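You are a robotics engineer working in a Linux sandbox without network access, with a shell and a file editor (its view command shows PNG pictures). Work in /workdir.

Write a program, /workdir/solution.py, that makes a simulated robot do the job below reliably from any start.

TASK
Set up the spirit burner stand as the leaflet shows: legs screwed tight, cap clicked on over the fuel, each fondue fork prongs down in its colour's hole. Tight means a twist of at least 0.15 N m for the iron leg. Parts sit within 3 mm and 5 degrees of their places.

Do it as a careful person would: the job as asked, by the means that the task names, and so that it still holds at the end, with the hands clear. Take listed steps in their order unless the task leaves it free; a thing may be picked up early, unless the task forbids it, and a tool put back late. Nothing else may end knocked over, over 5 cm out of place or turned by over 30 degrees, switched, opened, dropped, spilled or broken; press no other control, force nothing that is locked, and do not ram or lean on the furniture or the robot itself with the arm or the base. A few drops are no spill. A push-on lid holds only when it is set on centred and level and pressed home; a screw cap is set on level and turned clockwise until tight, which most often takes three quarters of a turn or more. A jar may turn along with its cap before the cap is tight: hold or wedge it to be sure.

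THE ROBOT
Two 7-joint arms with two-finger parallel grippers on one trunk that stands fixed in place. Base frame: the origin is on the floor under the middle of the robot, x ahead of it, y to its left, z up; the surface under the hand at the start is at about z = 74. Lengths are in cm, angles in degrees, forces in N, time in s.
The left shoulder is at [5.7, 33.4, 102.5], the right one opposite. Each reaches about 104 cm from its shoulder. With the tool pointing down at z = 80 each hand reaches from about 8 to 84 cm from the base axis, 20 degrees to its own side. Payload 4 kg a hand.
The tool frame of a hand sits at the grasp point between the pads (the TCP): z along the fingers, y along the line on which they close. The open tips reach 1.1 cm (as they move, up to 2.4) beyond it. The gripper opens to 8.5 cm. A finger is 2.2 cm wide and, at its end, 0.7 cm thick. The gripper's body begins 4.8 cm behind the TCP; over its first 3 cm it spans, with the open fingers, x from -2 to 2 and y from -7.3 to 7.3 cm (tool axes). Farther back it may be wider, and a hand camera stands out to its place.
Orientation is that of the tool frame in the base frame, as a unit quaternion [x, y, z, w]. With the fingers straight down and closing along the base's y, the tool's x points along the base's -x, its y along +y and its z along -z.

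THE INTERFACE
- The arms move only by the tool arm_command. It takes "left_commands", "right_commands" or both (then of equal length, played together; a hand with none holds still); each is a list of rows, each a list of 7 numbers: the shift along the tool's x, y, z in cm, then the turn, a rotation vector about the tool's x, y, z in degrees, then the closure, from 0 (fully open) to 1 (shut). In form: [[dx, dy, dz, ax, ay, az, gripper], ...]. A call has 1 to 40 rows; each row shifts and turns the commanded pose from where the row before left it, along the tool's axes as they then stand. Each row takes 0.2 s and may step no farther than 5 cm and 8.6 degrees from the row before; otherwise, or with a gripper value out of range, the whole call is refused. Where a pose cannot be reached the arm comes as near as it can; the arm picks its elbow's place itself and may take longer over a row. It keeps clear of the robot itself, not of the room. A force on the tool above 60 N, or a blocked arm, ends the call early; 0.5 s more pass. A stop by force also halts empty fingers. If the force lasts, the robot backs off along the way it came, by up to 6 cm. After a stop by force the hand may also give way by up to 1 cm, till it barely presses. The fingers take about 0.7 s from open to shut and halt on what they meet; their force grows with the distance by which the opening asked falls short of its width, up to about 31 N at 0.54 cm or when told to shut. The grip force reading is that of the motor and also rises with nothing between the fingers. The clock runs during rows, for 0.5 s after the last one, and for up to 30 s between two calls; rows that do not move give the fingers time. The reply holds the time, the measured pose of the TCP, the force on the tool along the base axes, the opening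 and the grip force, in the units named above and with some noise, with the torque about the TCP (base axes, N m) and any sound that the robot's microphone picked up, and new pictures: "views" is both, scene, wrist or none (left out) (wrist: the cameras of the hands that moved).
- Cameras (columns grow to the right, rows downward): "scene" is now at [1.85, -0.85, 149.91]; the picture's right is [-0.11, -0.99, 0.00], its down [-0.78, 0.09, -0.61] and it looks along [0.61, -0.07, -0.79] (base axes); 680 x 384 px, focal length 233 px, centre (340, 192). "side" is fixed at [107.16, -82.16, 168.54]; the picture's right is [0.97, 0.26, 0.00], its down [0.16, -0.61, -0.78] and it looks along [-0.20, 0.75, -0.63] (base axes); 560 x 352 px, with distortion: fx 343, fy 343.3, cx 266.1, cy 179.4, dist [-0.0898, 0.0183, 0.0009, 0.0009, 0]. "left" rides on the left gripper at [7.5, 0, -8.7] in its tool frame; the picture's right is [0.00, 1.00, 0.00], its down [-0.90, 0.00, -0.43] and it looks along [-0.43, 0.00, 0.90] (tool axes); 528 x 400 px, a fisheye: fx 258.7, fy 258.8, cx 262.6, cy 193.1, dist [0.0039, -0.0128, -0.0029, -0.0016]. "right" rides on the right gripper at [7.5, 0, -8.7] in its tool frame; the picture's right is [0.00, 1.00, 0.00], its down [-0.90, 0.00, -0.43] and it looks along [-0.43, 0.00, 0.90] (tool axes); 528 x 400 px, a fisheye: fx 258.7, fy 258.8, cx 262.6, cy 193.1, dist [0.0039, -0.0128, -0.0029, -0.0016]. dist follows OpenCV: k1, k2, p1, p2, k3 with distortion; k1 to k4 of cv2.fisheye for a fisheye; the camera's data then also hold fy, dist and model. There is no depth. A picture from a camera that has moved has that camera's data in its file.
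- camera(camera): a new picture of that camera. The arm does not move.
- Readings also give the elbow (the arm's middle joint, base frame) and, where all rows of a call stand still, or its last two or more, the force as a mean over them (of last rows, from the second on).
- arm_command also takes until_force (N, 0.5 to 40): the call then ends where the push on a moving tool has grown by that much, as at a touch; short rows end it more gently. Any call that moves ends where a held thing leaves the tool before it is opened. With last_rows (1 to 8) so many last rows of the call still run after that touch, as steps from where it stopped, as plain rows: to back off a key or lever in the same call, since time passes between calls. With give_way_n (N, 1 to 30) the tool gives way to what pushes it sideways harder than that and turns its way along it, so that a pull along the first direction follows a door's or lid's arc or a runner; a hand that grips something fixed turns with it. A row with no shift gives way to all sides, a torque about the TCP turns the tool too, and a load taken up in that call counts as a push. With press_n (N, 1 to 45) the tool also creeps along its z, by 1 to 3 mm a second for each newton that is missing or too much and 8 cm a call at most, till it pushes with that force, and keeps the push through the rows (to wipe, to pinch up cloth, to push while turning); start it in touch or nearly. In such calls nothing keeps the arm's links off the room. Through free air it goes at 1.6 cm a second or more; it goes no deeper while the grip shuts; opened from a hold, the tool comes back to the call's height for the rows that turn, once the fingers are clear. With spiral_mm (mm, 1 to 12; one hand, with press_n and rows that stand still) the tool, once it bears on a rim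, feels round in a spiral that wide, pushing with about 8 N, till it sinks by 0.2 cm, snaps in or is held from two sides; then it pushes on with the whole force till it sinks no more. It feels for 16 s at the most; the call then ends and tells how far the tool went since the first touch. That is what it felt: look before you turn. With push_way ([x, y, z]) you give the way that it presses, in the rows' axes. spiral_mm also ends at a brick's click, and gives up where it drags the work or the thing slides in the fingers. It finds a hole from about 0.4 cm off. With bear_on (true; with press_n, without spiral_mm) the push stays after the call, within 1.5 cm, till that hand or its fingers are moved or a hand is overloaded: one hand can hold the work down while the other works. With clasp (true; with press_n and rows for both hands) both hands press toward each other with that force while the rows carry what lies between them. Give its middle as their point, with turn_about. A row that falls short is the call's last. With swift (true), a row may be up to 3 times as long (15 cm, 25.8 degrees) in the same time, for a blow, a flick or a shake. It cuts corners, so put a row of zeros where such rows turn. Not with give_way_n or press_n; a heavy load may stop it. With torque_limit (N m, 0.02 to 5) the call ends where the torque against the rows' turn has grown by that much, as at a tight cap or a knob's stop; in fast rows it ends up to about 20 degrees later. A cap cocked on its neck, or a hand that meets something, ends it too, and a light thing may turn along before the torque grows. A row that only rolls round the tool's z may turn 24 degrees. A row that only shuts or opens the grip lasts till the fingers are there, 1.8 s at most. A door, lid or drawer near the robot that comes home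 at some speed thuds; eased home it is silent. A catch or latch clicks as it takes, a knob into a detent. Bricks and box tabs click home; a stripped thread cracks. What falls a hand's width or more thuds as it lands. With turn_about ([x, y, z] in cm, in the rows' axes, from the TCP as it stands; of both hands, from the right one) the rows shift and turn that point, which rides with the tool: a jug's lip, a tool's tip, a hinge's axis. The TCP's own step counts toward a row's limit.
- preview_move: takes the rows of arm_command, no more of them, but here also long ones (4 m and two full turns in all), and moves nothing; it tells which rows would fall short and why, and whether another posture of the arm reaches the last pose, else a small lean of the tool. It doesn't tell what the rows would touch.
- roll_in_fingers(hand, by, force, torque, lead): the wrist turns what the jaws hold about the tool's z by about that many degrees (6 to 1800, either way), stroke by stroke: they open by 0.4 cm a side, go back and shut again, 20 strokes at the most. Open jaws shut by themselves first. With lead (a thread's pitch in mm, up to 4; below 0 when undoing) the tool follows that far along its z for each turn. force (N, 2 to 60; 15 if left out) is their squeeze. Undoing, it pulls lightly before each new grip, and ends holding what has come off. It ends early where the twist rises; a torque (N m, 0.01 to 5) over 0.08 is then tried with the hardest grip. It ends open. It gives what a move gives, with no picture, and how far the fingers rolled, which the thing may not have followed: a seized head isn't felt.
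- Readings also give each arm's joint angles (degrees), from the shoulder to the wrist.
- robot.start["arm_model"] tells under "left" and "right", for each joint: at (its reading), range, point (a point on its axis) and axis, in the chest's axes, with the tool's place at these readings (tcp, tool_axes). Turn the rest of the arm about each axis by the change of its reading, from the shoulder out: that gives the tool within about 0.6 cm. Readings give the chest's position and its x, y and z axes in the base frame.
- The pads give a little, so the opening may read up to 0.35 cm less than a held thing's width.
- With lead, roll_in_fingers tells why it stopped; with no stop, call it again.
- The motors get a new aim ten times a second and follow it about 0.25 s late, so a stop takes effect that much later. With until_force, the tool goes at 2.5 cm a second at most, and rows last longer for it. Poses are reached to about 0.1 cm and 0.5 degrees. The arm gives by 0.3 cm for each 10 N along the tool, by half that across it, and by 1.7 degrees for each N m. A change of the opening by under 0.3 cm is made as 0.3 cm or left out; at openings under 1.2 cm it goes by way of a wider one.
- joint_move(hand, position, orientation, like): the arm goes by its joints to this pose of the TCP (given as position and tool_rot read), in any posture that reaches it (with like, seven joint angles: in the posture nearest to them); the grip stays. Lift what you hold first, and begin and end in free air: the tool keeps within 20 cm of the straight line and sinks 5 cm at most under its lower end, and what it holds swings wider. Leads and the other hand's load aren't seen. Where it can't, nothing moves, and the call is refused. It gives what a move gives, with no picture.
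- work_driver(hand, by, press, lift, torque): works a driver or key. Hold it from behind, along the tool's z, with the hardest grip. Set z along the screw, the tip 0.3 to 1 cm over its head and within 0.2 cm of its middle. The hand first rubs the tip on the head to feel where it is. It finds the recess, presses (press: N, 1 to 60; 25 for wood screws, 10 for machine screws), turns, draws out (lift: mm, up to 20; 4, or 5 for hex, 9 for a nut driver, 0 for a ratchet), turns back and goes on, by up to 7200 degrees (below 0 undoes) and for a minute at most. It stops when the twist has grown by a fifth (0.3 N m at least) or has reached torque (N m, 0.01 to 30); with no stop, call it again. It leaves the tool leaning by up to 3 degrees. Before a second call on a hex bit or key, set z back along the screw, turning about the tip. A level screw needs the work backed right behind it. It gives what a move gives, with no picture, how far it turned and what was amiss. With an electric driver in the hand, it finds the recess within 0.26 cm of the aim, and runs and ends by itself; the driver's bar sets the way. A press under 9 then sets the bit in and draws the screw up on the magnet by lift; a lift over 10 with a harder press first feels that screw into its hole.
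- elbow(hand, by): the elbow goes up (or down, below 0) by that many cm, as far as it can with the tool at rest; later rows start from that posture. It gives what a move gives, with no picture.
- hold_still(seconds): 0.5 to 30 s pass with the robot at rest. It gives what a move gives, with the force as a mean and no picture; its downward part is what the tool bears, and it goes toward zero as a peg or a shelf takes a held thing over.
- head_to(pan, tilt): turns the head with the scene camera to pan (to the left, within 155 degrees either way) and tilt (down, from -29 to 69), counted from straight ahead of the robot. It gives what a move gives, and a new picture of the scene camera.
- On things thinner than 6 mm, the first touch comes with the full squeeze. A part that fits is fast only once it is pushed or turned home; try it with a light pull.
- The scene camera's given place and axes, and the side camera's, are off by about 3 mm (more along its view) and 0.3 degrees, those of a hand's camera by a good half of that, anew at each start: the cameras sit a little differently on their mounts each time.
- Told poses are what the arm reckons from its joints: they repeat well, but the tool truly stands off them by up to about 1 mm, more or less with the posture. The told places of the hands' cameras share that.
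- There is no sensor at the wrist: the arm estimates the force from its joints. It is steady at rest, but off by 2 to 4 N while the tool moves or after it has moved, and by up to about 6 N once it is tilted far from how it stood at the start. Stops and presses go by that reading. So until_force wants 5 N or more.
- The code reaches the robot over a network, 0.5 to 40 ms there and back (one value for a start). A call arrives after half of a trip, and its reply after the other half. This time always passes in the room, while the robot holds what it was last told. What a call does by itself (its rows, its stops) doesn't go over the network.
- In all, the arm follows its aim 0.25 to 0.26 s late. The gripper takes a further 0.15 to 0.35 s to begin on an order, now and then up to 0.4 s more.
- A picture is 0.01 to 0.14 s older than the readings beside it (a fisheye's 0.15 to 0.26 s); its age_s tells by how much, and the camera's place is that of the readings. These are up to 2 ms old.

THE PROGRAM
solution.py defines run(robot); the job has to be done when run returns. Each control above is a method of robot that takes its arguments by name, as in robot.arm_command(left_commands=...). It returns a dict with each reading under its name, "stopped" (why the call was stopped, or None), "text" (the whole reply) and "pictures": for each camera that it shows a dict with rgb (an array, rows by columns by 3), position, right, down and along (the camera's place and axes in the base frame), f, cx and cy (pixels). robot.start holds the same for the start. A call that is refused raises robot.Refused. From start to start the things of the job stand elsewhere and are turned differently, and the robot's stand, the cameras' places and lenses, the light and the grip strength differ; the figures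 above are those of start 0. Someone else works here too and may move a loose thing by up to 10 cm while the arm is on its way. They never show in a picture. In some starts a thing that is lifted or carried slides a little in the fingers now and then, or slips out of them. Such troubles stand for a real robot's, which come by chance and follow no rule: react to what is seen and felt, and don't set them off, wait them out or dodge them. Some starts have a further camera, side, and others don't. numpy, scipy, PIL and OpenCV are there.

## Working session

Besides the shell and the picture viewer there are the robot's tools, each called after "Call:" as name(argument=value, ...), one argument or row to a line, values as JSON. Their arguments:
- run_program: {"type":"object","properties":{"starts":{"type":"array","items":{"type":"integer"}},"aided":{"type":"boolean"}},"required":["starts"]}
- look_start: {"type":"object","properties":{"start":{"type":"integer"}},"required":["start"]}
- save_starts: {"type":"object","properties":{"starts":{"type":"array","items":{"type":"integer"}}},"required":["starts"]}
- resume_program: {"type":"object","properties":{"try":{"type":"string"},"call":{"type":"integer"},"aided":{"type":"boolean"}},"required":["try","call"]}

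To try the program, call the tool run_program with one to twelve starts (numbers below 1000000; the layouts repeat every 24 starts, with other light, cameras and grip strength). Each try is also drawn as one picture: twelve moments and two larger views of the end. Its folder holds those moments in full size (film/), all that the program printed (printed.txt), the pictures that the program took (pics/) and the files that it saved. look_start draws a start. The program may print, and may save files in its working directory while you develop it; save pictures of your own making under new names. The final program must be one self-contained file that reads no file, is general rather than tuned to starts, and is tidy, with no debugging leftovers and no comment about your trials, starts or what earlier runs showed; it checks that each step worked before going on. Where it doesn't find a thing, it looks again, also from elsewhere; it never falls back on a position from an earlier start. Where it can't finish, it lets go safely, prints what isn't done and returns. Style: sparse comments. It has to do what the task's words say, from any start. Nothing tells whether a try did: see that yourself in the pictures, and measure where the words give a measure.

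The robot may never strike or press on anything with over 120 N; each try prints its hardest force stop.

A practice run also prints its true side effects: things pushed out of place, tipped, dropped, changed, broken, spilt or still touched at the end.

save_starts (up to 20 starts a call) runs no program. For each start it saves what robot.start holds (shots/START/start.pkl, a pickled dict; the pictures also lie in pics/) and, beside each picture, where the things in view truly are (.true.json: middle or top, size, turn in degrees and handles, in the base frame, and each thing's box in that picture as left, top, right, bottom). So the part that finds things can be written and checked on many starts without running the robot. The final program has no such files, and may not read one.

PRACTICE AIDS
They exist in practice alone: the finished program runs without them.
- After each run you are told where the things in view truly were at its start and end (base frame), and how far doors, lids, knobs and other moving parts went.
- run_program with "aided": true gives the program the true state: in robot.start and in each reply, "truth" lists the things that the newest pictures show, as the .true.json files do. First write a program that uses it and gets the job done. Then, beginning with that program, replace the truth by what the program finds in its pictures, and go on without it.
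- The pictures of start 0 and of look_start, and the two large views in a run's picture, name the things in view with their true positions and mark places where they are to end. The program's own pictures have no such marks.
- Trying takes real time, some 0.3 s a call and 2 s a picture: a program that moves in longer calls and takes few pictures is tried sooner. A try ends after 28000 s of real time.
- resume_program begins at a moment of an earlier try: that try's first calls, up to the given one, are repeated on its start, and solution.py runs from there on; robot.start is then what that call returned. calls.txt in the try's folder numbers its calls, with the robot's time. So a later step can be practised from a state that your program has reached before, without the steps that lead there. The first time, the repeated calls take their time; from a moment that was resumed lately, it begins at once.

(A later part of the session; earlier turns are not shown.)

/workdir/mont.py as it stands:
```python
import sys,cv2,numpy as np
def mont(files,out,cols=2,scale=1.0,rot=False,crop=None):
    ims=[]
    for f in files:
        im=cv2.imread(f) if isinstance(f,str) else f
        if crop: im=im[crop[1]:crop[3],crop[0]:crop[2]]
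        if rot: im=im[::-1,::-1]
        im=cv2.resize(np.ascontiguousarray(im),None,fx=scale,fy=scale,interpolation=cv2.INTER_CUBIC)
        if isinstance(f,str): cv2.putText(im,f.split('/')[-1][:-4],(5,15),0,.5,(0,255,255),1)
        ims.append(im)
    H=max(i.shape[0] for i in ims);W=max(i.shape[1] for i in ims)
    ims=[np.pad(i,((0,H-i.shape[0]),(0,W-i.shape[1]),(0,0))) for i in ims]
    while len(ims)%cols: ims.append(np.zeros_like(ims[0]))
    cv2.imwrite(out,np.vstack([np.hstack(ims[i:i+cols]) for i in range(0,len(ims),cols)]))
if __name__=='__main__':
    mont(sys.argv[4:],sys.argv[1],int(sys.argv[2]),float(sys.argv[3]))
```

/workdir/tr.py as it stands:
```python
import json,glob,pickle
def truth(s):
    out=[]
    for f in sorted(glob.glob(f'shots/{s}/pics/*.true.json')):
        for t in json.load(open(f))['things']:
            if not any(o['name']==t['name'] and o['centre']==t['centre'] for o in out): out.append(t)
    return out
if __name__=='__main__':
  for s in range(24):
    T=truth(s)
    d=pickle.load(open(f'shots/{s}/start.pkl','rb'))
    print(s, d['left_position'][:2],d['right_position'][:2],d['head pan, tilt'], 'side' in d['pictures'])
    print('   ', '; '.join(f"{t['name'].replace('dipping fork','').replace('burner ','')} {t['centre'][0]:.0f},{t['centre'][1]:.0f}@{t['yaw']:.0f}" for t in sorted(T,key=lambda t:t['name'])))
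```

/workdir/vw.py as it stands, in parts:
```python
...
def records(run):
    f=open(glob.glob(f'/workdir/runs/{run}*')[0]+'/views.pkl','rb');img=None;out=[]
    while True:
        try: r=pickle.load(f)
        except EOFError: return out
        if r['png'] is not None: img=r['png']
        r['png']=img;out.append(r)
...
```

```bash
cd /workdir && cat src/h_sight.py src/i_choice.py src/j_finder.py
```

```text
BALL = unit(box_edges([-1, -1, -1], [1, 1, 1], 3))
WIDE, NARROW = (20, 12, 7, 4, 2.5), (6, 3.5, 2.5, 2)


class Sight:
    """Keeps the world's poses in line with the pictures."""

    def __init__(self, world, arms=()):
        self.world, self.arms = world, arms

    def painted(self, view, skip=()):
        """The view's paints, with the arms and the things not skipped blanked out."""
        view = copy.copy(view)
        view.free = view.free.copy()
        for arm in self.arms:
            if view.tool is None or norm(arm.pose.p - view.tool.p) > 5:
                for *centre, radius in arm.spheres():
                    if (centre - view.pose.p) @ view.pose.z > radius + 3:
                        view.hide(centre + radius * BALL, 1)
        for thing in self.world.known(skip):
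            self.blank(view, thing)
        points = lattice(np.arange(28, 92, 1.5), np.arange(-57, 58, 1.5), [TABLE])
        points = points[self.world.room(points[:, None], 0.0, [self.world.leaflet]) > 1]
        pixels = view.project(points)
        near = view.sees(pixels) & (norm(points - view.pose.p) < 1.6 * (view.pose.p[2] - TABLE))
        colours = view.sample(view.rgb, pixels)[near]
        return Painted(view, np.median(colours if len(colours) > 20 else view.rgb[view.free > 0], 0))

    def blank(self, view, thing):
        solids = {self.world.board: [Board.block], self.world.rest: []}.get(thing, thing.solids)
        if thing is self.world.leaflet:
            solids = [Leaflet.sheet, Solid([-19.5, -21, 0], [0, 21, 0.3])]
        for solid in solids:
            points = thing.pose @ solid.skin()
            points = points[unit(points - view.pose.p) @ view.pose.z > 0.25]
            if len(points) > 2:
                view.hide(points, 0)

    def matches(self, thing, painted, low, high, count, least):
        found = [match for look in thing.looks for match in painted.search(look, low, high, count)]
        poses = [level for score, pose in sorted(found, key=lambda match: -match[0]) if score > least
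                 for level in self.levels(thing, pose, painted.view.pose.p)]
        twins = [other for other in self.world.known([thing]) if type(other) is type(thing) is Leg]
        return [thing.turned_right(pose, painted.view) for pose in poses if not any(leg.is_at(pose) for leg in twins)]

    def levels(self, thing, pose, eye):
        """A pose found as if on the table; moved along the line of sight too where it may lie on something."""
        point = pose @ thing.pivot
        for base in (self.world.board, self.world.rest):
            if base.pose is not None and isinstance(thing, Part):
                plate = base.solids[0]
                shift = (eye - point) * 2 * plate.half[2] / (eye[2] - point[2])
                outside = (np.abs((base.pose @ plate.frame).inverse() @ (point + shift)) - plate.half)[:2].max()
                if outside < 3:
                    return [pose + shift] if outside < -3 else [pose + shift, pose][::1 if outside < -1 else -1]
        return [pose]

    def find_table(self, view):
        """Bounds the table top by the stretch in which most is wood, along x and along y."""
        world, painted = self.world, self.painted(view)
        xs, ys = (np.arange(world.low[i], world.high[i]) for i in (0, 1))
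        wood = view.sample(painted.map("wood"), view.project(lattice(xs, ys, [TABLE]))).reshape(len(ys), len(xs))
        for i, places, share in ((0, xs, wood[np.abs(ys) < 45].mean(0)), (1, ys, wood[:, np.abs(xs - 60) < 30].mean(1))):
            total = np.cumsum(share - 0.3)
            last = np.argmax(total - np.minimum.accumulate(total))
            world.low[i], world.high[i] = places[np.argmin(total[:last + 1])], places[last]

    def survey(self, view, wanted=None, least=0.55):
        """Looks for the loose things in a wide view; those that are not where they were become unsure."""
        world = self.world
        order = [world.leaflet, world.board, world.pot, world.ring, world.rest, *world.forks,
                 world.cup, world.tin, world.cap, *world.legs]
        loose = [thing for thing in order if thing.home is None and thing in (wanted or order)]
        painted = self.painted(view, loose)
        for thing in sorted(loose, key=lambda thing: not thing.sure):
            if thing.pose is not None and self.still_shows(thing, painted):
                self.blank(painted.view, thing)
                continue
            high = np.minimum(world.high - 2, [thing.farthest, 90])
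            poses = [pose for pose in self.matches(thing, painted, world.low + 2, high, 4, least)
                     if not any(thing.alike(pose, other) for other in thing.refuted)]
            if thing.sure:
                thing.sure, thing.hints = False, poses[:2]
            elif poses:
                world.put(thing, poses[0])
                self.blank(painted.view, thing)

    def still_shows(self, thing, painted):
        look = thing.look_for(thing.pose)
        point = thing.pose @ look.stance.inverse() @ look.pivot
        point = painted.view.on_level(painted.view.project(point), look.pivot[2])
        return any(thing.is_at(pose) for pose in self.matches(thing, painted, point[:2] - 2, point[:2] + 2, 1, 0.42))

    def fit(self, thing, views, pose, slack, reaches, frame=None, skip=()):
        return Fit(views, thing.outline, pose, slack, reaches, frame or Pose(pose @ thing.pivot),
                   lambda points, eye: self.world.in_sight(points, eye, [thing, *skip]))

    def locate(self, thing, view, reach=13):
        """Finds a thing near its known place in a hand's view; tells whether it did."""
        def tried(pose, reaches):
            for _ in range(2):
                fit = self.fit(thing, [view], pose, thing.slack, reaches)
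                pose, reaches = fit.pose, NARROW
                if isinstance(thing, Ring) and not (thing.sure and thing.is_at(pose)):
                    pose = thing.turned_right(pose, view)
            return fit

        best = tried(thing.pose, NARROW if thing.sure else WIDE)
        if best.score < (0.7 if thing.sure else 0.9) and reach:
            middle = (thing.pose @ thing.pivot)[:2]
            for pose in self.matches(thing, self.painted(view, [thing]), middle - reach, middle + reach, 1, 0.3)[:4]:
                best = max(best, tried(pose, WIDE), key=lambda fit: fit.score)
        for shift in 1.2 * heading(np.arange(0, 360, 60)) if best.score < 0.5 and not thing.sure else ():
            best = max(best, tried(thing.pose + shift, WIDE[1:]), key=lambda fit: fit.score)
        self.last = best
        if best.score < 0.5:
            return False
        self.world.put(thing, thing.nearest(best.pose))
        thing.sure = True
        return True


HOVER, LIFT = 8.0, 4.0
HANDY = vec(54, 0, TABLE)


def distinct(poses):
    """The different poses, and which of them each given one is."""
    keys = np.round([np.r_[pose.p * 5, pose.R.ravel() * 20] + 0.317 for pose in poses])
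    _, first, which = np.unique(keys, axis=0, return_index=True, return_inverse=True)
    return [poses[i] for i in first], which.ravel()


def aimed_at(point, distance, yaw, tilt):
    """The tool pose whose camera sees the point from that far."""
    R = tool_axes(yaw, tilt)
    return Pose(point - R @ (MOUNT @ (distance * unit([0, -0.1, 1]))), R)


class Transfer:
    """An arm, its hold and grip on the part, the goal, the postures above both ends and a way between them."""
    drop, way = 0.0, ()

    def __init__(self, cost, arm, hold, grip, goal, above_part, above_goal):
        self.cost, self.arm, self.hold, self.grip, self.goal = cost, arm, hold, grip, goal
        self.above_part, self.above_goal = above_part, above_goal


class Goal:
    """Poses for a part, the height from which it is lowered there, and whether the hand twirls it."""

    def __init__(self, poses, rise=LIFT, twirl=False, costs=0.0):
        self.poses, self.rise, self.twirl, self.costs = poses, rise, twirl, np.reshape(costs, (-1, 1))


class Chooser:
    """Chooses arms, grips, viewpoints and free spots."""

    def __init__(self, world, arms):
        self.world, self.arms = world, arms

    def rate(self, arm, poses, grips, run, hands, skip, near):
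        tools, which = distinct([pose @ grip for pose in poses for grip in grips])
        others = arm.other.spheres(arm.other.planner.parked)
        cost, joints = arm.planner.postures([run(tool) for tool in tools], hands, others, near, skip)
        return cost[which].reshape(len(poses), -1), joints[which].reshape(len(poses), -1, 7)

    def skipped(self, part):
        if part is self.world.board:
            return [Board.plate, Board.seat]
        return [part, self.world.rest] if isinstance(part, Fork) else [part]

    def picks(self, arm, part, poses, hold):
        """The cost of taking the part from each pose by each grip, and the posture above it."""
        jaws = hand_spheres(hold.gape)
        cost, joints = self.rate(arm, poses, hold.grips, lambda tool: [tool.back(HOVER), tool.back(3), tool, tool + LIFT * UP],
                                 [(jaws, 0.8), *[(jaws, 0.2)] * 3], self.skipped(part), arm.joints)
        return cost + hold.costs, joints

    def puts(self, arm, part, goal, hold, grips, near):
        """The cost of setting the part down in each pose by each grip, and the posture above it."""
        jaws = low = hand_spheres(min(hold.width + part.play, hold.gape))
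        if goal.twirl:
            low = np.concatenate([np.c_[jaws[:, :3] @ turn(UP, a), jaws[:, 3]] for a in range(0, 360, 30)])
        cost, joints = self.rate(arm, goal.poses, grips, lambda tool: [tool + goal.rise * UP, tool, tool.back(HOVER - 2)],
                                 [(jaws, 0.6), (low, 0.15), (jaws, 0.3)], [part], near)
        return cost + goal.costs, joints

    def transfer(self, part, goal, fine):
        """The best way to take the part to the goal, or None."""
        plans = []
        for arm, hold in itertools.product(self.arms, part.holds(part.pose, fine)):
            (first,), (starts,) = self.picks(arm, part, [part.pose], hold)
            first = first + 0.7 * (not arm.other.is_parked)
            good = [i for i in np.argsort(first)[:max(24, 1500 // len(goal.poses))] if np.isfinite(first[i])]
            if not good:
                continue
            second, ends = self.puts(arm, part, goal, hold, [hold.grips[i] for i in good], starts[good[0]])
            total = first[good] + second + joint_distance(starts[good], ends) / 120 + 2 * (starts[good, 5] * ends[..., 5] < 0)
            plans += [Transfer(total[i, j], arm, hold, hold.grips[good[j]], goal.poses[i], starts[good[j]], ends[i, j])
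                      for i, j in np.argwhere(np.isfinite(total))]
        for _ in range(4):
            if not plans:
                break
            plan = min(plans, key=lambda plan: plan.cost)
            arm = plan.arm
            lifted = arm.planner.like(part.pose @ plan.grip + LIFT * UP, plan.above_part)
            plan.way = Roadmap(arm.planner, lifted, plan.above_goal, plan.hold.width, Load(part, plan.grip.inverse(), plan.hold),
                               arm.other.spheres(arm.other.planner.parked)).route(arm.rng)
            if plan.way:
                return plan
            plans = [other for other in plans if other.arm is not arm or 50 < joint_distance(other.above_part, plan.above_part)
                     + joint_distance(other.above_goal, plan.above_goal)]
        return None

    def onward(self, part, poses, goal):
        """The cost of going on from each pose to the goal; with no goal, that of a fine hold alone."""
        level = [lying(pose.p, bearing(pose.z)) if pose.z[2] < 0.7 else pose for pose in poses]
        (hold,), totals = part.holds(level[0], True), []
        for arm in self.arms:
            ends = self.puts(arm, part, goal, hold, hold.grips, arm.planner.parked)[0].min(0) if goal else 0
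            totals.append((self.picks(arm, part, level, hold)[0] + ends).min(1))
        return np.min(totals, 0)

    def spots(self, part, stances, keep_out=None):
        """Sets of free poses on the table, the handiest first."""
        world = self.world
        spots = lattice(np.arange(34, 78, 3.0), np.arange(-45, 46, 3.0), [TABLE])
        spots = spots[world.room(spots[:, None] + UP, 0.0, [part]) >= 4]
        rank = norm((spots - HANDY) * [1.5, 1, 1]) + 0.5 * norm(spots - part.centre)
        while len(spots) and np.isfinite(rank.min()):
            spot = spots[np.argmin(rank)]
            rank[np.argmin(rank)] = np.inf
            poses = stances(spot)
            points = np.array([pose @ part.skin for pose in poses])
            free = world.room(points, 0.0, [part]) > 2.5
            free &= ((points[..., :2] > world.low + 3) & (points[..., :2] < world.high - 6)).all((1, 2))
            if keep_out is not None:
                free &= keep_out(points) > 2.5
            if free.any():
                rank[norm(spots - spot) < 5] = np.inf
                yield [pose for pose, good in zip(poses, free) if good]

    def staging(self, part, stances, fine, goal=None, keep_out=None):
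        """The best way to take the part to a free spot from which the goal is in reach, or None."""
        if not any(np.isfinite(self.picks(arm, part, [part.pose], hold)[0]).any()
                   for arm in self.arms for hold in part.holds(part.pose, fine)):
            return None
        found = []
        for poses in itertools.islice(self.spots(part, stances, keep_out), 30):
            costs = self.onward(part, poses, goal)
            good = np.flatnonzero(np.isfinite(costs))
            plan = self.transfer(part, Goal([poses[i] for i in good], costs=costs[good]), fine) if len(good) else None
            found += [plan] if plan else []
            if len(found) == 3:
                break
        return min(found, key=lambda plan: plan.cost, default=None)

    def way_down(self, arm):
        """A way to lay the held part on a free spot, as low as the fingers allow, or None."""
        part, hold, grip = arm.load.part, arm.load.hold, arm.load.in_tool.inverse()
        spots = list(itertools.islice(self.spots(part, lambda spot: part.laid(spot) + part.stood(spot)), 15))
        for drop, poses in itertools.product((0, 0.6, 1.2), spots):
            costs, ends = self.puts(arm, part, Goal([pose + drop * UP for pose in poses]), hold, [grip], arm.joints)
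            if np.isfinite(costs.min()):
                plan = Transfer(costs.min(), arm, hold, grip, poses[np.argmin(costs)], None, ends[np.argmin(costs), 0])
                plan.drop = drop
                return plan
        return None

    def stretch(self, board_pose):
        """How far an arm must stretch to turn a leg on the farthest stud."""
        wrists = board_pose @ Board.studs + 45 * UP
        return np.min([norm(wrists - arm.planner.chain.points[1]) for arm in self.arms], 0).max()

    def board_sweep(self, shift):
        """A measure of how near sets of points are to the board's way."""
        poses = [self.world.board.pose + part * shift for part in np.linspace(0, 1, 9)]
        return lambda points: np.min([Board.plate.distance(pose, points * [1, 1, 0] + (TABLE + 1) * UP).min(-1)
                                      for pose in poses], 0)

    def board_shift(self):
        """The handiest shift that brings all studs within reach, and the parts in its way."""
        world, options = self.world, []
        loose = [thing for thing in world.known([world.board]) if thing.home is None]
        for length, way in itertools.product(range(2, 25), range(100, 261, 10)):
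            shift = length * heading(way)
            edge = (world.board.pose + shift) @ world.board.skin
            if self.stretch(world.board.pose + shift) < 71 and (edge[:, :2] > world.low + 1).all():
                gap = self.board_sweep(shift)
                hit = [thing for thing in loose if gap(thing.pose @ thing.skin) < 1.2]
                if all(isinstance(thing, Part) for thing in hit):
                    options.append((length + 8 * len(hit), shift, hit))
        if not options:
            raise Failed("there is no room to bring the board nearer")
        return min(options, key=lambda option: option[0])[1:]

    def drag(self, shift):
        """The best way to take the board by its seat and slide it."""
        board, options = self.world.board, []
        (hold,) = board.holds(board.pose, False)
        jaws = hand_spheres(hold.gape)
        for arm in self.arms:
            (costs,), (joints,) = self.rate(
                arm, [board.pose], hold.grips, lambda tool: [tool.back(HOVER), tool, tool + shift, tool.back(HOVER) + shift],
                [(jaws, 0.5)] * 4, self.skipped(board), arm.joints)
            best = np.argmin(costs + hold.costs)
            options.append(Transfer((costs + hold.costs)[best], arm, hold, hold.grips[best], board.pose + shift, joints[best], None))
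        plan = min(options, key=lambda option: option.cost)
        if not np.isfinite(plan.cost):
            raise Failed("no hand reaches the board")
        return plan

    def viewpoint(self, thing, used):
        """An arm and a posture for a close look at the thing, away from the eyes used before."""
        point = thing.pose @ thing.pivot
        tools = [aimed_at(point, 19 + 0.6 * thing.radius, yaw, tilt) for yaw in range(0, 360, 30) for tilt in (-25, -5, 15, 35)]
        eyes = np.array([tool @ MOUNT.p for tool in tools])
        skin = thing.pose @ thing.skin[::max(1, len(thing.skin) // 30)] + 0.3 * UP
        costs = np.array([abs(between(eye - point, UP) - thing.slant) / 20
                          + 5 * (1 - self.world.in_sight(skin, eye, [thing, self.world.rest]).mean())
                          + sum(4 * np.exp(-norm(eye - other) / 8) for other in used) for eye in eyes])
        return self.best_posture(tools, costs)

    def best_posture(self, tools, costs):
        options = []
        for arm in self.arms:
            (cost,), (joints,) = self.rate(arm, [HERE], tools, lambda tool: [tool], [(hand_spheres(8.5), 2.5)], (), arm.joints)
            cost = cost + costs + 0.7 * (not arm.other.is_parked)
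            options.append((cost.min(), arm, joints[np.argmin(cost)]))
        cost, arm, joints = min(options, key=lambda option: option[0])
        return (arm, joints) if np.isfinite(cost) else (None, None)


class Finder:
    """Moves the head and the hands so as to see things."""

    def __init__(self, link, world, arms, sight, chooser):
        self.link, self.world, self.arms, self.sight, self.chooser = link, world, arms, sight, chooser

    def head_view(self, pan=0, tilt=52):
        for arm in self.arms:
            arm.park()
        self.link.call("head_to", pan=pan, tilt=tilt)
        return View(self.link.call("camera", camera="scene")["pictures"]["scene"])

    def view_from(self, arm, joints):
        arm.other.park()
        if arm.opening < 8.45:
            arm.grip(8.5)
        arm.travel(joints)
        return arm.look()

    def inspect(self, thing, looks=2, reach=13):
        """Looks at the thing's place from close by; tells whether it is there."""
        used = []
        for _ in range(looks):
            arm, joints = self.chooser.viewpoint(thing, used)
            if arm is None:
                break
            view = self.view_from(arm, joints)
            used.append(view.pose.p)
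            if self.sight.locate(thing, view, reach):
                return True
        return False

    def wide_views(self):
        """Views of the table, first by the head and then by the hands."""
        for pan, tilt in ((0, 52), (25, 48), (-25, 48)):
            yield self.head_view(pan, tilt)
        for x, y in ((50, 42), (78, 38), (78, 0), (52, 0), (50, -42), (78, -38)):
            tools = [aimed_at(vec(x, y, TABLE), 42, yaw, tilt) for yaw in range(0, 360, 30) for tilt in (-25, -5, 15)]
            arm, joints = self.chooser.best_posture(tools, [between(tool.R @ MOUNT.z, -UP) / 15 for tool in tools])
            if arm is not None:
                yield self.view_from(arm, joints)

    def confirm(self, thing):
        """Checks the thing's supposed places one after the other."""
        guesses = ([thing.pose] if thing.pose is not None else []) + thing.hints
        thing.hints = []
        for guess in guesses:
            self.world.put(thing, guess)
            if self.inspect(thing):
                return True
            thing.refuted.append(guess)
        thing.pose = None
        return False

    def find(self, thing):
        if thing.sure or self.confirm(thing):
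            return
        for least in (0.55, 0.4):
            thing.refuted = []
            for view in self.wide_views():
                self.sight.survey(view, [thing], least)
                if self.confirm(thing):
                    return
        raise Failed(f"the {thing.name} is nowhere to be seen")

    def refresh(self):
        """Looks over the table, and closely at whatever is not where it was."""
        self.sight.survey(self.head_view())
        unsure = [thing for thing in self.world.known() if not thing.sure and thing.outline]
        for thing in sorted(unsure, key=lambda thing: thing.centre[1]):
            self.confirm(thing)
```

```bash
cd /workdir && cat src/k_handler.py src/l_job.py src/z_run.py dev_log.py vw.py
```

```text
class Handler:
    """Picks parts up, carries them and sets them down."""

    def __init__(self, world, sight, chooser):
        self.world, self.sight, self.chooser = world, sight, chooser

    def reach_for(self, part, plan):
        """Brings the open fingers around the part, looking on the way."""
        arm = plan.arm
        arm.other.park()
        arm.grip(plan.hold.gape)
        arm.travel(plan.above_part)
        planned, jaws = part.pose @ plan.grip, hand_spheres(plan.hold.gape)
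        for distance in (3.5, 0.0, None):
            if not self.sight.locate(part, arm.look(), 0 if distance is None else 13) and distance is not None:
                part.sure = False
                raise Failed(f"the {part.name} is not where it was")
            tool = part.pose @ plan.grip
            room = arm.planner.hand_room(tool.p[None], tool.R[None], jaws, self.chooser.skipped(part))[0][0]
            if norm(tool.p - planned.p) > 0.4 + 0.4 * (distance or 0) or norm(tool.twist_to(planned)) > 8 or room < 0:
                raise Failed(f"the {part.name} has moved")
            planned = tool
            if distance is not None and arm.line(tool.back(distance), 0.8, until_force=9):
                part.sure = False
                raise Failed(f"the fingers met something at the {part.name}")
        arm.settle(planned)

    def grasp(self, part, plan):
        arm = plan.arm
        self.reach_for(part, plan)
        arm.grip(0)
        if abs(arm.opening - plan.hold.width) > 0.4 or arm.opening < 0.25:
            part.sure = False
            raise Failed(f"the fingers missed the {part.name}")

    def pick(self, part, plan):
        arm = plan.arm
        self.grasp(part, plan)
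        arm.load = Load(part, plan.grip.inverse(), plan.hold)
        arm.line(arm.pose + LIFT * UP, 1.0)
        self.check_load(arm, arm.look())

    def check_load(self, arm, view):
        """Measures how the part lies in the fingers, where it slides mostly downward."""
        load = arm.load
        part, before, across = load.part, view.tool @ load.in_tool, view.tool.R[:, 1]
        level = unit(np.cross(across, -UP))
        pads = Pose(view.tool.back(0.8 - finger_tip(arm.opening)).p, np.c_[level, across, np.cross(level, across)])
        fit = self.sight.fit(part, [view], before, part.steady, NARROW, pads)
        for drop in (0, 0.8, 1.6) if fit.score < 0.85 else ():
            slid = self.sight.fit(part, [view], before + drop * pads.z, part.sliding, WIDE, pads)
            fit = slid if slid.score > fit.score + 0.12 else fit
            if fit.score > 0.7:
                break
        if fit.score > 0.4:
            load.in_tool = view.tool.inverse() @ part.trued(fit.pose, view)
            part.pose = arm.pose @ load.in_tool
        return fit.score > 0.4

    def bring_to(self, arm, pose):
        """Moves the held part straight to this pose, stopping at a touch."""
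        return arm.line(pose @ arm.load.in_tool.inverse(), 1.0, until_force=9)

    def lower(self, arm, pose, entry):
        """Lowers the held part till it bears on something; returns how far above the pose that is."""
        tool, above = pose @ arm.load.in_tool.inverse(), (entry + 0.3) * UP
        if not (self.bring_to(arm, pose + above) or arm.settle(tool + above)):
            arm.line(tool + -0.6 * UP, 0.14, until_force=6)
        return arm.load.part.pose.p[2] - pose.p[2]

    def feel(self, arm):
        """Feels round for the seat; tells whether the part sank in or is held from two sides."""
        down = arm.pose.R.T @ -UP
        reply = arm.rows(np.zeros((8, 6)), press_n=7, spiral_mm=3, push_way=down.tolist())
        return "held from two sides" in reply["text"]

    def let_go(self, arm):
        load = arm.load
        arm.release(min(load.hold.width + load.part.play, load.hold.gape))
        arm.line(arm.pose.back(HOVER - 2), 1.5)

    def set_down(self, plan):
        arm, part = plan.arm, plan.arm.load.part
        arm.travel(plan.above_goal, plan.way)
        self.check_load(arm, arm.look())
        if self.lower(arm, plan.goal + plan.drop * UP, 0.3) > 0.8:
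            raise Failed(f"the {part.name} met something on the way down")
        self.let_go(arm)
        part.pose = plan.goal
        part.sure = self.sight.locate(part, arm.look())

    def move(self, part, plan):
        """Takes the part to a place on the table."""
        self.pick(part, plan)
        self.set_down(plan)

    def put_aside(self, arm):
        """Lays the held part on a free spot or, failing that, on whatever is under it."""
        part = arm.load.part
        arm.line(arm.pose + 5 * UP, 1.0, until_force=12)
        plan = self.chooser.way_down(arm)
        try:
            if plan:
                self.set_down(plan)
        finally:
            if arm.load:
                part.sure = False
                arm.line(Pose(at_height(arm.pose.p, TABLE), arm.pose.R), 0.4, until_force=6)
                self.let_go(arm)

    def drag(self, plan):
        arm, board = plan.arm, self.world.board
        shift = plan.goal.p - board.pose.p
        self.grasp(board, plan)
        start = arm.pose
        arm.line(start + shift, 0.5, until_force=25)
        self.world.put(board, board.pose + (arm.pose.p - start.p) * [1, 1, 0])
        arm.grip(plan.hold.gape)
        arm.line(arm.pose.back(HOVER), 1.5)
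        board.sure = False
        self.sight.locate(board, arm.look())


class Step:
    """A part and its place on the anchor.

    It is lowered from rise, can first meet something at entry and is in when under leeway, all above that place.
    """

    def __init__(self, part, anchor, place, rise, entry, leeway, finish=None):
        self.part, self.anchor, self.place, self.finish = part, anchor, place, finish
        self.rise, self.entry, self.leeway = rise, entry, leeway

    def goal(self):
        return Goal(self.part.places(self.anchor.pose @ self.place), self.rise, isinstance(self.part, Leg))


class Job:
    def __init__(self, robot):
        self.link, self.world = Link(robot), World()
        self.arms = left, right = [Arm(hand, self.link, self.world) for hand in HANDS]
        left.other, right.other = right, left
        self.sight, self.chooser = Sight(self.world, self.arms), Chooser(self.world, self.arms)
        self.finder = Finder(self.link, self.world, self.arms, self.sight, self.chooser)
        self.handler = Handler(self.world, self.sight, self.chooser)
        world, board = self.world, self.world.board
        self.steps = [Step(world.cup, board, flat(2 * UP), 9, 0.7, 0.4),
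                      Step(world.tin, world.cup, flat(0.4 * UP), 9, 2.0, 1.1),
                      Step(world.cap, world.cup, flat(1.4 * UP), 9, 1.8, 0.6, self.click),
                      *(Step(leg, board, flat(stud), 5.5, 0.8, 0.66, self.screw) for leg, stud in zip(world.legs, Board.studs)),
                      Step(world.ring, board, flat(10.5 * UP), 4.5, 0.9, 0.45),
                      Step(world.pot, world.ring, flat(0.82 * UP), 4.5, 0.8, 0.4),
                      *(Step(fork, board, flat(Board.holes[fork.colour] - 5 * UP), 8, 5, 2.0) for fork in world.forks)]

    def run(self):
        tasks = [("look over the table", self.begin),
                 *((f"fit the {step.part.name}", lambda step=step: self.fit(step)) for step in self.steps)]
        for number, (name, task) in enumerate(tasks):
            if not self.insist(task):
                print("Not done:", "; ".join(name for name, _ in tasks[number:]))
                break
        self.insist(self.stand_clear)

    def insist(self, task, attempts=7):
        for _ in range(attempts):
            try:
                task()
                return True
            except Failed as trouble:
                print(f"{self.link.readings['clock']:.0f} s: {trouble}")
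                self.recover()
        return False

    def recover(self):
        for arm in self.arms:
            try:
                if arm.load:
                    self.handler.put_aside(arm)
                elif not arm.is_parked:
                    arm.grip(min(arm.opening + 1.5, 8.5))
                    arm.line(arm.pose.back(5), 1.5, until_force=12)
            except Failed as trouble:
                print(trouble)

    def stand_clear(self):
        for arm in self.arms:
            arm.park()

    def begin(self):
        for arm in self.arms:
            if not arm.is_parked:
                arm.line(Pose(at_height(arm.pose.p, 107), arm.pose.R))
                arm.look()
        view = self.finder.head_view()
        for arm in self.arms:
            arm.look()
        self.sight.find_table(view)

    def fetch_board(self):
        """Slides the board nearer if a hand could not turn a leg on every stud."""
        world, chooser = self.world, self.chooser
        for _ in range(8):
            self.finder.find(world.board)
            if chooser.stretch(world.board.pose) < 72.2 or all(leg.home for leg in world.legs):
                return
            shift, in_the_way = chooser.board_shift()
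            if not in_the_way:
                self.handler.drag(chooser.drag(shift))
                continue
            part = in_the_way[0]
            plan = chooser.staging(part, part.laid, False, keep_out=chooser.board_sweep(shift))
            if not plan:
                raise Failed(f"the {part.name} cannot be moved out of the board's way")
            self.handler.move(part, plan)
        raise Failed("the board does not come within reach")

    def way_to(self, step):
        """A transfer that takes the part to its place, after moving it to where that can be done."""
        part, chooser = step.part, self.chooser
        for _ in range(4):
            self.finder.find(part)
            goal, is_leg = step.goal(), isinstance(part, Leg)
            lies = is_leg and part.pose.z[2] < 0.7
            plan = None if lies else chooser.transfer(part, goal, True)
            if plan:
                return plan
            plan = chooser.staging(part, part.stood if is_leg else part.laid, lies, goal)
            plan = plan or lies and chooser.staging(part, part.laid, False)
            if not plan:
                break
            self.handler.move(part, plan)
        raise Failed(f"no way is found to bring the {part.name} to its place")

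    def fit(self, step):
        part, world, handler = step.part, self.world, self.handler
        self.finder.refresh()
        self.fetch_board()
        if part is world.pot:
            step.place = flat(step.place.p, world.board.pose.yaw + 230 - world.ring.pose.yaw)
        plan = self.way_to(step)
        arm, place = plan.arm, step.anchor.pose.inverse() @ plan.goal
        handler.pick(part, plan)
        arm.travel(plan.above_goal, plan.way)
        self.link.sounds.clear()
        self.insert(arm, step, place)
        if step.finish:
            step.finish(arm)
        handler.let_go(arm)
        self.verify(arm, step, place)

    def insert(self, arm, step, place):
        part, handler = step.part, self.handler
        for _ in range(3):
            self.aim(arm, step, place)
            goal = step.anchor.pose @ place
            height = handler.lower(arm, goal, step.entry)
            if height < step.leeway:
                return
            if height < step.entry + 0.5 and not isinstance(part, Fork):
                held = handler.feel(arm)
                if part.pose.p[2] - goal.p[2] < step.leeway + 0.25 * held:
                    return
            arm.line(arm.pose + (goal.p[2] + step.rise - part.pose.p[2]) * UP)
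        raise Failed(f"the {part.name} does not go into its place")

    def aim(self, arm, step, place):
        """Measures the held part and its place, from above it and again from close over it."""
        world, part, views = self.world, step.part, []
        for height in (None, step.entry + 1.0):
            if height is not None:
                self.handler.bring_to(arm, step.anchor.pose @ place + height * UP)
            view = arm.look()
            self.handler.check_load(arm, view)
            for solid in part.solids:
                view.hide(part.pose @ solid.skin())
            views.append(view)
            if not self.follow(world.board, views, [part]):
                world.board.sure = False
                if not self.sight.locate(world.board, view):
                    raise Failed("the board is not where it was")
                views = [view]
            if step.anchor is not world.board:
                self.follow(step.anchor, views, [part, world.tin])

    def follow(self, thing, views, skip=()):
        """Corrects the pose of a thing that should not have moved much; false if it is plainly not there."""
        turning = 1.0 if thing.symmetry > 1 else 0.0
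        fit = self.sight.fit(thing, views, thing.pose, [0.3, 0.3, 0, 0, 0, turning], (10, *NARROW), skip=skip)
        if fit.score > 0.5:
            self.world.put(thing, fit.pose)
        return fit.score > 0.5 or fit.count < 40

    def verify(self, arm, step, place):
        """Checks by sight that the part has stayed in its place."""
        part, world, used = step.part, self.world, []
        view = arm.look()
        for _ in range(3):
            part.pose = step.anchor.pose @ place
            if self.follow(world.board, [view]):
                goal = part.pose = step.anchor.pose @ place
                if self.sight.locate(part, view, 0) and norm(part.pose.p - goal.p) < part.tolerance:
                    part.pose = goal if isinstance(part, (Leg, Ring)) else part.pose
                    part.home = world.board.pose.inverse() @ part.pose
                    world.cup.filled = world.tin.home is not None
                    return
            used.append(view.pose.p)
            arm, joints = self.chooser.viewpoint(part, used)
            if arm is None:
                break
            view = self.finder.view_from(arm, joints)
        part.sure = world.board.sure = False
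        raise Failed(f"the {part.name} is not seen in its place")

    def click(self, arm):
        for force in (32, 42):
            if "snap" not in " ".join(self.link.sounds):
                arm.rows(np.zeros((8, 6)), press_n=force)
        if "snap" not in " ".join(self.link.sounds):
            raise Failed("the cap does not click")
        arm.line(arm.pose + 0.05 * UP)

    def screw(self, arm):
        for _ in range(5):
            reply = arm.call("roll_in_fingers", hand=arm.hand, by=1800, force=25, torque=0.22, lead=0.8)
            if "rose to the torque" in reply["text"]:
                return
        raise Failed("the leg does not get tight")


def run(robot):
    Job(robot).run()


import pickle, time, traceback
np.set_printoptions(precision=2, suppress=True, linewidth=200)
LOG = open("log.txt", "w", buffering=1)
STATE = {}
def log(*a):
    print(f"[{STATE['link'].readings['clock']:.0f}s c{STATE.get('n', 0)}]", *a, file=LOG)
def wrap_method(cls, name, after=None, before=None):
    old = getattr(cls, name)
    def new(self, *a, **k):
        if before: before(self, *a, **k)
        r = old(self, *a, **k)
        if after: after(self, r, *a, **k)
        return r
    setattr(cls, name, new)
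def _call(self, r, control, **k):
    STATE["n"] = STATE.get("n", 0) + 1
    if control == "camera": STATE["pic"] = STATE["n"]
    if r.get("heard"): log("  heard", r["heard"], control)
    if r["stopped"] and "until_force" not in k: log("  stopped", control, r["stopped"])
    if "spiral_mm" in k: log("  spiral", [l for l in r["text"].split("\n") if "touch" in l or "sank" in l or "stopped" in l])
    if control == "camera" and "truth" in r: STATE["truth"] = r["truth"]
    if r["stopped"] and "left the tool" in r["stopped"]: STATE["watch"] = [a.load.part.name for a in STATE["job"].arms if a.load]
    if STATE.get("watch") and k.get("camera") == "scene" and "truth" in r:
        log("  LANDED", [(t["name"], t["centre"], t["tilt"]) for t in r["truth"] if STATE["watch"][0].split()[0 if "fork" in STATE["watch"][0] or "leg" in STATE["watch"][0] else -1] in t["name"]]); STATE["watch"] = None
    if control == "roll_in_fingers":
        log("  roll", r[k["hand"] + "_position"], [l for l in r["text"].split("\n") if not l.startswith(("left", "right", "chest", "head p", "clock", "truth"))][:6])
wrap_method(Link, "call", _call)
_swing = Arm.swing
def swing(self, q):
    try: return _swing(self, q)
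    except Failed as e:
        log("  SWING", e, self.joints, q, self.pose.p, self.planner.pose(q).p); raise
Arm.swing = swing
def _fit(self, f, thing, views, pose, slack, reaches, frame=None, skip=()):
    if frame is not None or skip:
        log("    fit", thing.name, "hand" if frame is not None else "aim", f"{f.score:.2f}/{f.count}", f.shift, "sd", f.spread)
        keep(thing, views[-1], f, "fit")
wrap_method(Sight, "fit", _fit)
KEEP = open("views.pkl", "wb")
def keep(thing, v, f, kind):
    pickle.dump(dict(n=STATE["pic"], name=thing.name, kind=kind, cam=(v.pose.p, v.pose.R), tool=(v.tool.p, v.tool.R), pose=(f.pose.p, f.pose.R),
                     edges=f.edges[:, :3].astype(np.float32), found=getattr(f, "found", None), score=f.score, truth=STATE.get("truth"), free=cv2.imencode(".png", v.free)[1],
                     png=cv2.imencode(".png", v.rgb.astype(np.uint8))[1] if STATE.get("kept") != STATE["pic"] else None,
                     lens=(v.focal, v.centre, v.lens), world={t.name: (t.pose.p, t.pose.R) for t in STATE["job"].world.known()}), KEEP)
    STATE["kept"] = STATE["pic"]; KEEP.flush()
def _loc0(self, thing, view, reach=13): STATE["was"] = thing.pose
def _loc(self, ok, thing, view, reach=13):
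    f = self.last
    log("  locate", thing.name, ok, f"{f.score:.2f}/{f.count}", "at", f.pose @ thing.pivot, "by", f.pose @ thing.pivot - STATE["was"] @ thing.pivot, f"{norm(STATE['was'].twist_to(f.pose)):.1f}deg")
    keep(thing, view, f, "locate")
wrap_method(Sight, "locate", _loc, _loc0)
wrap_method(Sight, "survey", lambda s, r, v, *a, **k: log("survey unsure:", [(t.name, (t.pose @ t.pivot)[:2].round().tolist()) for t in s.world.things if not t.sure and t.pose is not None and t.outline], "missing:", [t.name for t in s.world.things if t.pose is None]))
wrap_method(Handler, "grasp", lambda s, r, part, plan: log("  grasped", plan.arm.opening), lambda s, part, plan: log("grasp", part.name, plan.arm.hand, f"cost {plan.cost:.1f} tilt {between((part.pose @ plan.grip).z, -UP):.0f}", "to", plan.goal.p))
wrap_method(Handler, "lower", lambda s, r, arm, pose, entry: log(f"  LOWERED {arm.load.part.name} {r:.2f}", "off", (arm.load.part.pose.p - pose.p)[:2], "F", arm.read("force")))
wrap_method(Job, "fit", lambda s, r, step: log("DONE", step.part.name, step.part.home.p, f"{step.part.home.yaw:.1f} lean {between(step.part.home.z, UP):.1f}"))
def _print(*a):
    log("!!", *a); _p(*a)
_p, print_ = print, _print
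def run(robot):
    if RESUME: robot.start.setdefault("arm_model", RESUME["model"])
    job = STATE["job"] = Job(robot); STATE["link"] = job.link
    job.steps = job.steps[:STEPS]
    globals()["print"] = lambda *a, **k: _p(*a, **k) if k else _print(*a)
    t = time.process_time()
    if RESUME:
        for th in job.world.things:
            if th.name in RESUME["world"]: th.pose, th.sure = Pose(*map(np.array, RESUME["world"][th.name])), True
        done = RESUME["done"]
        for st in job.steps[:done]: st.part.home = job.world.board.pose.inverse() @ st.part.pose
        job.world.cup.filled = done > 1; job.steps = job.steps[done:]
        STATE["n"] = 0; job.link.readings["arm_model"] = RESUME["model"]
    try: job.run()
    except Exception: print(traceback.format_exc()[-1200:])
    _p(f"end {job.link.readings['clock']:.0f} s, cpu {time.process_time() - t:.0f} s, calls {STATE['n']}")
from lib import *
def records(run):
    f=open(glob.glob(f'/workdir/runs/{run}*')[0]+'/views.pkl','rb');img=None;out=[]
    while True:
        try: r=pickle.load(f)
        except EOFError: return out
        if r['png'] is not None: img=r['png']
        r['png']=img;out.append(r)
def view_of(r,mask=True):
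    v=View.__new__(View);v.rgb=cv2.imdecode(r['png'],1).astype(np.float32);v.pose=Pose(*r['cam']);v.tool=Pose(*r['tool']);v.focal,v.centre,v.lens=r['lens'];v.free=cv2.imdecode(r['free'],0);return v
def world_of(r):
    w=World()
    for t in w.things:
        if t.name in r['world']: t.pose=Pose(*r['world'][t.name]);t.sure=True
    return w,[t for t in w.things if t.name==r['name']][0]
def draw(v,pose,edges,found,label,px=480,full=False,gain=1.3):
    E=pose@edges[:,:3];found=np.zeros(len(E),bool) if found is None or len(found)!=len(E) else found
    P=v.project(E) if len(E) else np.array([[264,200.]]);c=(P.min(0)+P.max(0))/2;r=int(np.ptp(P,axis=0).max()/2*1.15+14)
    if full or r>170: c,r=(264,264),264
    S=max(1,round(px/2/r));im=show(v,[],S,gain)
    cs,_=cv2.findContours(cv2.resize(v.free,None,fx=S,fy=S,interpolation=cv2.INTER_NEAREST),cv2.RETR_LIST,cv2.CHAIN_APPROX_NONE);cv2.drawContours(im,cs,-1,(255,120,0),1)
    for u,k in zip(P,found): x,y=np.round((u+.5)*S-1).astype(int);cv2.rectangle(im,(x,y),(x+1,y+1),(0,255,0) if k else (0,0,255),-1)
    im=np.pad(im,((300*S,)*2,(300*S,)*2,(0,0)));x,y=((np.array(c)-r+300)*S).astype(int);im=cv2.resize(im[y:y+2*r*S,x:x+2*r*S],(px,px),interpolation=cv2.INTER_AREA)
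    cv2.putText(im,label,(4,16),0,.5,(0,255,255),1);return im
if __name__=='__main__':
    R=records(sys.argv[1]);ims=[]
    for a in sys.argv[2:]:
        full=a.endswith('f');n,_,name=a.rstrip('f').partition(':')
        rs=[r for r in R if r['n']==int(n) and name in r['name']]
        r=rs[-1] if name else rs[0]
        ims.append(draw(view_of(r),Pose(*r['pose']),r['edges'],r['found'],f"{r['n']} {r['name']} {r['score']:.2f}",480 if len(sys.argv)>5 else 640,full))
    mont(ims,'v/a.png',min(4,len(ims)))
```

```bash
cd /workdir && ls runs | tail -20; cat lib.py t13.py; grep -v "    fit" runs/024_start9/log.txt | tail -60 | cut -c1-220
```

```text
016_start35
016_start44
017_start15
018_start15
019_start15
020_start2
020_start3
020_start4
020_start5
021_start3
022_start4
023_start4
024_start11
024_start12
024_start3
024_start5
024_start6
024_start7
024_start8
024_start9
import glob,pickle,json,time,sys,os
for _f in sorted(glob.glob('/workdir/src/[a-y]_*.py')): exec(compile(open(_f).read(),_f,'exec'))
np.set_printoptions(precision=3,suppress=True,linewidth=170)
from mont import mont
from tr import truth
def start(s): return pickle.load(open(f'/workdir/shots/{s}/start.pkl','rb'))
def loadpic(f):
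    d=json.load(open(f[:-4]+'.json')); d={k:(np.array(v,float) if isinstance(v,list) else v) for k,v in d.items()}
    d['rgb']=cv2.imread(f)[:,:,::-1].copy(); return d
def show(view,pts=(),S=2,gain=1.0,crop=None,cols=((0,0,255),(0,255,0),(255,0,0),(255,0,255))):
    im=(255*(np.clip(view.rgb,0,255)/255)**(1/gain)).astype(np.uint8)[:,:,::-1]
    im=cv2.resize(im,None,fx=S,fy=S,interpolation=cv2.INTER_CUBIC)
    for k,P in enumerate(pts):
        for u in (view.project(P) if np.shape(P)[-1]==3 else np.array(P)):
            x,y=np.round((u+.5)*S-.5).astype(int)
            if 0<=x<im.shape[1]-1 and 0<=y<im.shape[0]-1: im[y:y+(2 if S>2 else 1),x:x+(2 if S>2 else 1)]=cols[k%4]
    if crop is not None:
        c,r=crop;x,y=np.clip(np.array(c)-r,0,None).astype(int)*S;im=im[y:y+2*r*S,x:x+2*r*S]
    return im
def true_pose(t):
    c=np.array(t['centre'],float);n=t['name'];yaw=t['yaw']
    if n=='fondue board': return flat(at_height(c,t['foot_top_z'][0]),yaw)@Pose([-3.75,0,0])
    if 'dipping' in n:
        if t['tilt']>45: return lying(c+11*heading(yaw+90),yaw-90)
        return flat(c-11*UP,yaw)
    if n=='iron leg':
        if t['tilt']>45: return lying(c-4.7*heading(yaw),yaw)
        return flat(c-4.7*UP,yaw)
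    if n=='fork rest': return flat(at_height(c,74),yaw+90)
    if 'leaflet' in n: return flat(at_height(c,74),yaw-90)@Pose([9.65,0,0])
    p=flat(c-t['size'][2]/2*UP,yaw)
    return p@Pose([-3.45,0,0]) if 'caquelon' in n else p
def fill(w,T):
    legs=iter(w.legs)
    for t in T:
        n=t['name']
        o={'fondue board':w.board,'burner cup':w.cup,'fuel tin':w.tin,'burner cap':w.cap,'pot ring':w.ring,'small caquelon':w.pot,'fork rest':w.rest}.get(n)
        if 'leaflet' in n:o=w.leaflet
        if n=='iron leg':o=next(legs)
        if 'dipping' in n:o=[f for f in w.forks if n.startswith(f.colour)][0]
        if o is not None:o.pose=true_pose(t)
    return w
from t10 import *
import vw
def state(run,n,done):
    s=int(run.split('start')[1])%24
    r=[r for r in vw.records(run) if r['n']<=n][-1]
    w,_=vw.world_of(r)
    L=FL(start(s));A=[Arm(h,L,w) for h in HANDS];A[0].other,A[1].other=A[1],A[0]
    for a in A: L.readings[a.hand+'_joint angles']=a.planner.parked
    w.low,w.high=vec(24,-62),vec(104,62)
    for p in w.parts[:done]: p.home=w.board.pose.inverse()@p.pose
    return w,A,Chooser(w,A)
def fork_route(w,A,C,f,seed=1):
    G=Goal(f.places(w.board.pose@flat(Board.holes[f.colour]-5*UP)),8)
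    p=C.transfer(f,G,True);a=p.arm
    tool=f.pose@p.grip+4*UP
    q,ok=a.planner.chain.inverse(tool.p[None],tool.R[None],p.above_part[2],p.above_part[5]<0)
    load=Load(f,p.grip.inverse(),p.hold)
    t=time.time()
    way=a.planner.route(q[0],p.above_goal,hand_spheres(1.1,load),a.other.spheres(),load,np.random.default_rng(seed))
    print(a.hand,q[0].round(),'->',p.above_goal.round(),tool.p,a.planner.pose(p.above_goal).p,f'{time.time()-t:.1f}s')
    if way is not None:
        for x in way: print('   ',x.round(),a.planner.pose(x).p.round(1))
    return a,q[0],p,load,way
if __name__=='__main__':
    for run,n in(('020_start4',590),('020_start3',536)):
        w,A,C=state(run,n,8)
        for seed in (1,2,3): fork_route(w,A,C,w.forks[0],seed)
[1198s c618]   grasped 1.09
[1216s c632]   LOWERED red fork -0.21 off [-0.08  0.02] F [ 0.4 -2.   2.1]
[1220s c636]   locate red fork True 0.93/153 at [51.98 34.58 74.55] by [-0.02  0.08 -0.  ] 0.3deg
[1220s c636] grasp red fork left cost 3.6 tilt 45 to [71.76 -3.03 76.05]
[1238s c644]   locate red fork True 1.00/153 at [52.01 34.52 74.55] by [ 0.03 -0.05 -0.  ] 0.1deg
[1242s c647]   locate red fork True 1.00/129 at [52.03 34.56 74.55] by [0.02 0.04 0.  ] 0.0deg
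[1245s c650]   locate red fork True 0.99/101 at [52.02 34.57 74.55] by [-0.    0.01 -0.  ] 0.0deg
[1249s c655]   grasped 1.12
[1284s c674]   LOWERED red fork -0.04 off [ 0.21 -0.12] F [-0.2  1.5  8.9]
[1288s c678]   locate red fork True 0.68/146 at [71.85 -3.05 93.55] by [ 0.08 -0.04 -0.  ] 6.4deg
[1288s c678] DONE red fork [14.57 -6.07  2.05] -105.0 lean 0.0
[1302s c683] survey unsure: [('board', [61.0, -1.0])] missing: []
[1319s c690]   locate board True 0.95/246 at [60.78 -0.69 76.  ] by [ 0.01  0.02 -0.  ] 0.1deg
[1319s c690] grasp yellow fork left cost 6.3 tilt 0 to [52.   17.   74.55]
[1327s c694]   locate yellow fork True 0.88/153 at [74.04 22.01 76.1 ] by [-0.2  -0.02 -0.  ] 0.3deg
[1331s c697]   locate yellow fork True 0.91/44 at [73.91 21.82 74.55] by [-0.13 -0.19 -1.55] 2.6deg
[1331s c697] !! 1331 s: the yellow fork has moved
[1345s c704] survey unsure: [('board', [61.0, -1.0])] missing: []
[1361s c711]   locate board True 0.95/245 at [60.81 -0.7  76.  ] by [ 0.03 -0.02 -0.  ] 0.1deg
[1361s c711] grasp yellow fork left cost 6.3 tilt 0 to [52.   17.   74.55]
[1369s c715]   locate yellow fork True 0.91/44 at [73.93 21.69 74.55] by [ 0.02 -0.13 -0.  ] 1.5deg
[1372s c718]   locate yellow fork True 0.84/44 at [73.91 21.73 74.55] by [-0.02  0.04  0.  ] 0.9deg
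[1376s c721]   locate yellow fork True 0.64/44 at [73.86 21.78 74.55] by [-0.06  0.05  0.  ] 0.0deg
[1379s c725]   grasped 1.09
[1396s c739]   LOWERED yellow fork 0.78 off [-0.01 -0.03] F [ 0.1 -3.4 12.8]
[1400s c743]   locate yellow fork True 0.92/153 at [52.05 34.51 74.55] by [ 0.05  0.01 -0.  ] 0.1deg
[1400s c743] grasp yellow fork left cost 3.5 tilt 45 to [70.42  0.73 76.05]
[1418s c750]   locate yellow fork True 1.00/153 at [52.08 34.43 74.55] by [ 0.03 -0.07  0.  ] 0.0deg
[1422s c753]   locate yellow fork True 1.00/129 at [52.11 34.48 74.55] by [0.03 0.05 0.  ] 0.0deg
[1424s c756]   locate yellow fork True 0.99/101 at [52.1  34.49 74.55] by [-0.01  0.01  0.  ] 0.0deg
[1429s c761]   grasped 1.09
[1465s c782]   LOWERED yellow fork -0.04 off [ 0.13 -0.03] F [-1.3  1.3  7.8]
[1469s c786]   locate yellow fork True 0.88/146 at [70.46  0.75 93.55] by [ 0.09  0.01 -0.  ] 2.4deg
[1469s c786] DONE yellow fork [14.59 -2.02  2.05] -105.0 lean 0.0
[1483s c791] survey unsure: [('board', [61.0, -1.0])] missing: []
[1498s c796]   locate board True 0.86/253 at [60.72 -0.6  76.  ] by [-0.04  0.08 -0.  ] 0.1deg
[1498s c796] grasp green fork left cost 6.0 tilt 0 to [52.   14.   74.55]
[1507s c801]   locate green fork True 1.00/34 at [74.07 26.84 74.55] by [-0.25  0.73 -1.55] 2.7deg
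[1511s c804]   locate green fork True 0.89/45 at [74.04 26.93 74.55] by [-0.03  0.09  0.  ] 1.6deg
[1514s c807]   locate green fork True 0.71/45 at [74.09 27.17 74.55] by [0.06 0.24 0.  ] 3.7deg
[1514s c807] !! 1514 s: the green fork has moved
[1528s c814] survey unsure: [('board', [61.0, -1.0])] missing: []
[1543s c819]   locate board True 0.87/251 at [60.7  -0.59 76.  ] by [-0.03  0.01 -0.  ] 0.1deg
[1543s c819] !! 1543 s: no way is found to bring the green fork to its place
[1560s c825] survey unsure: [('board', [61.0, -1.0])] missing: []
[1572s c830]   locate board True 0.82/273 at [60.84 -0.59 76.  ] by [ 0.15 -0.01 -0.  ] 0.2deg
[1572s c830] !! 1572 s: no way is found to bring the green fork to its place
[1590s c838] survey unsure: [('board', [61.0, -1.0])] missing: []
[1603s c842]   locate board True 0.85/252 at [60.71 -0.57 76.  ] by [-0.14  0.02 -0.  ] 0.2deg
[1603s c842] !! 1603 s: no way is found to bring the green fork to its place
[1620s c848] survey unsure: [('board', [61.0, -1.0])] missing: []
[1633s c853]   locate board True 0.81/273 at [60.87 -0.58 76.  ] by [ 0.17 -0.01 -0.  ] 0.1deg
[1633s c853] !! 1633 s: no way is found to bring the green fork to its place
[1650s c861] survey unsure: [('board', [61.0, -1.0])] missing: []
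[1664s c865]   locate board True 0.85/249 at [60.7  -0.56 76.  ] by [-0.18  0.01 -0.  ] 0.0deg
[1664s c865] !! 1664 s: no way is found to bring the green fork to its place
[1680s c871] survey unsure: [('board', [61.0, -1.0])] missing: []
[1694s c877]   locate board True 0.79/271 at [60.84 -0.61 76.  ] by [ 0.14 -0.05 -0.  ] 0.1deg
[1694s c877] !! 1694 s: no way is found to bring the green fork to its place
[1698s c879] !! Not done: fit the green fork; fit the blue fork
```

```bash
cd /workdir && python vw.py 024_start9 694f 697f 801f 807f && grep -n "rest" runs/024_start9/log.txt | head; python - <<'E'
from vw import *
R=records('024_start9')
r=[r for r in R if r['n']==697][0]
print(r['world']['fork rest'], [ (t['name'],t['centre'],t['yaw']) for t in r['truth'] if 'fork' in t['name']])
E
```

```text
(array([68.722, 24.39 , 74.   ]), array([[ 1.   , -0.008,  0.   ],
       [ 0.008,  1.   ,  0.   ],
       [ 0.   ,  0.   ,  1.   ]])) [('red dipping fork', [71.8, -2.2, 86.9], 3.0), ('yellow dipping fork', [67.6, 22.3, 76.1], 87.0), ('green dipping fork', [67.9, 26.5, 76.1], 87.0), ('blue dipping fork', [68.1, 30.7, 76.1], 87.0), ('fork rest', [69.8, 24.3, 75.0], 87.0)]
```

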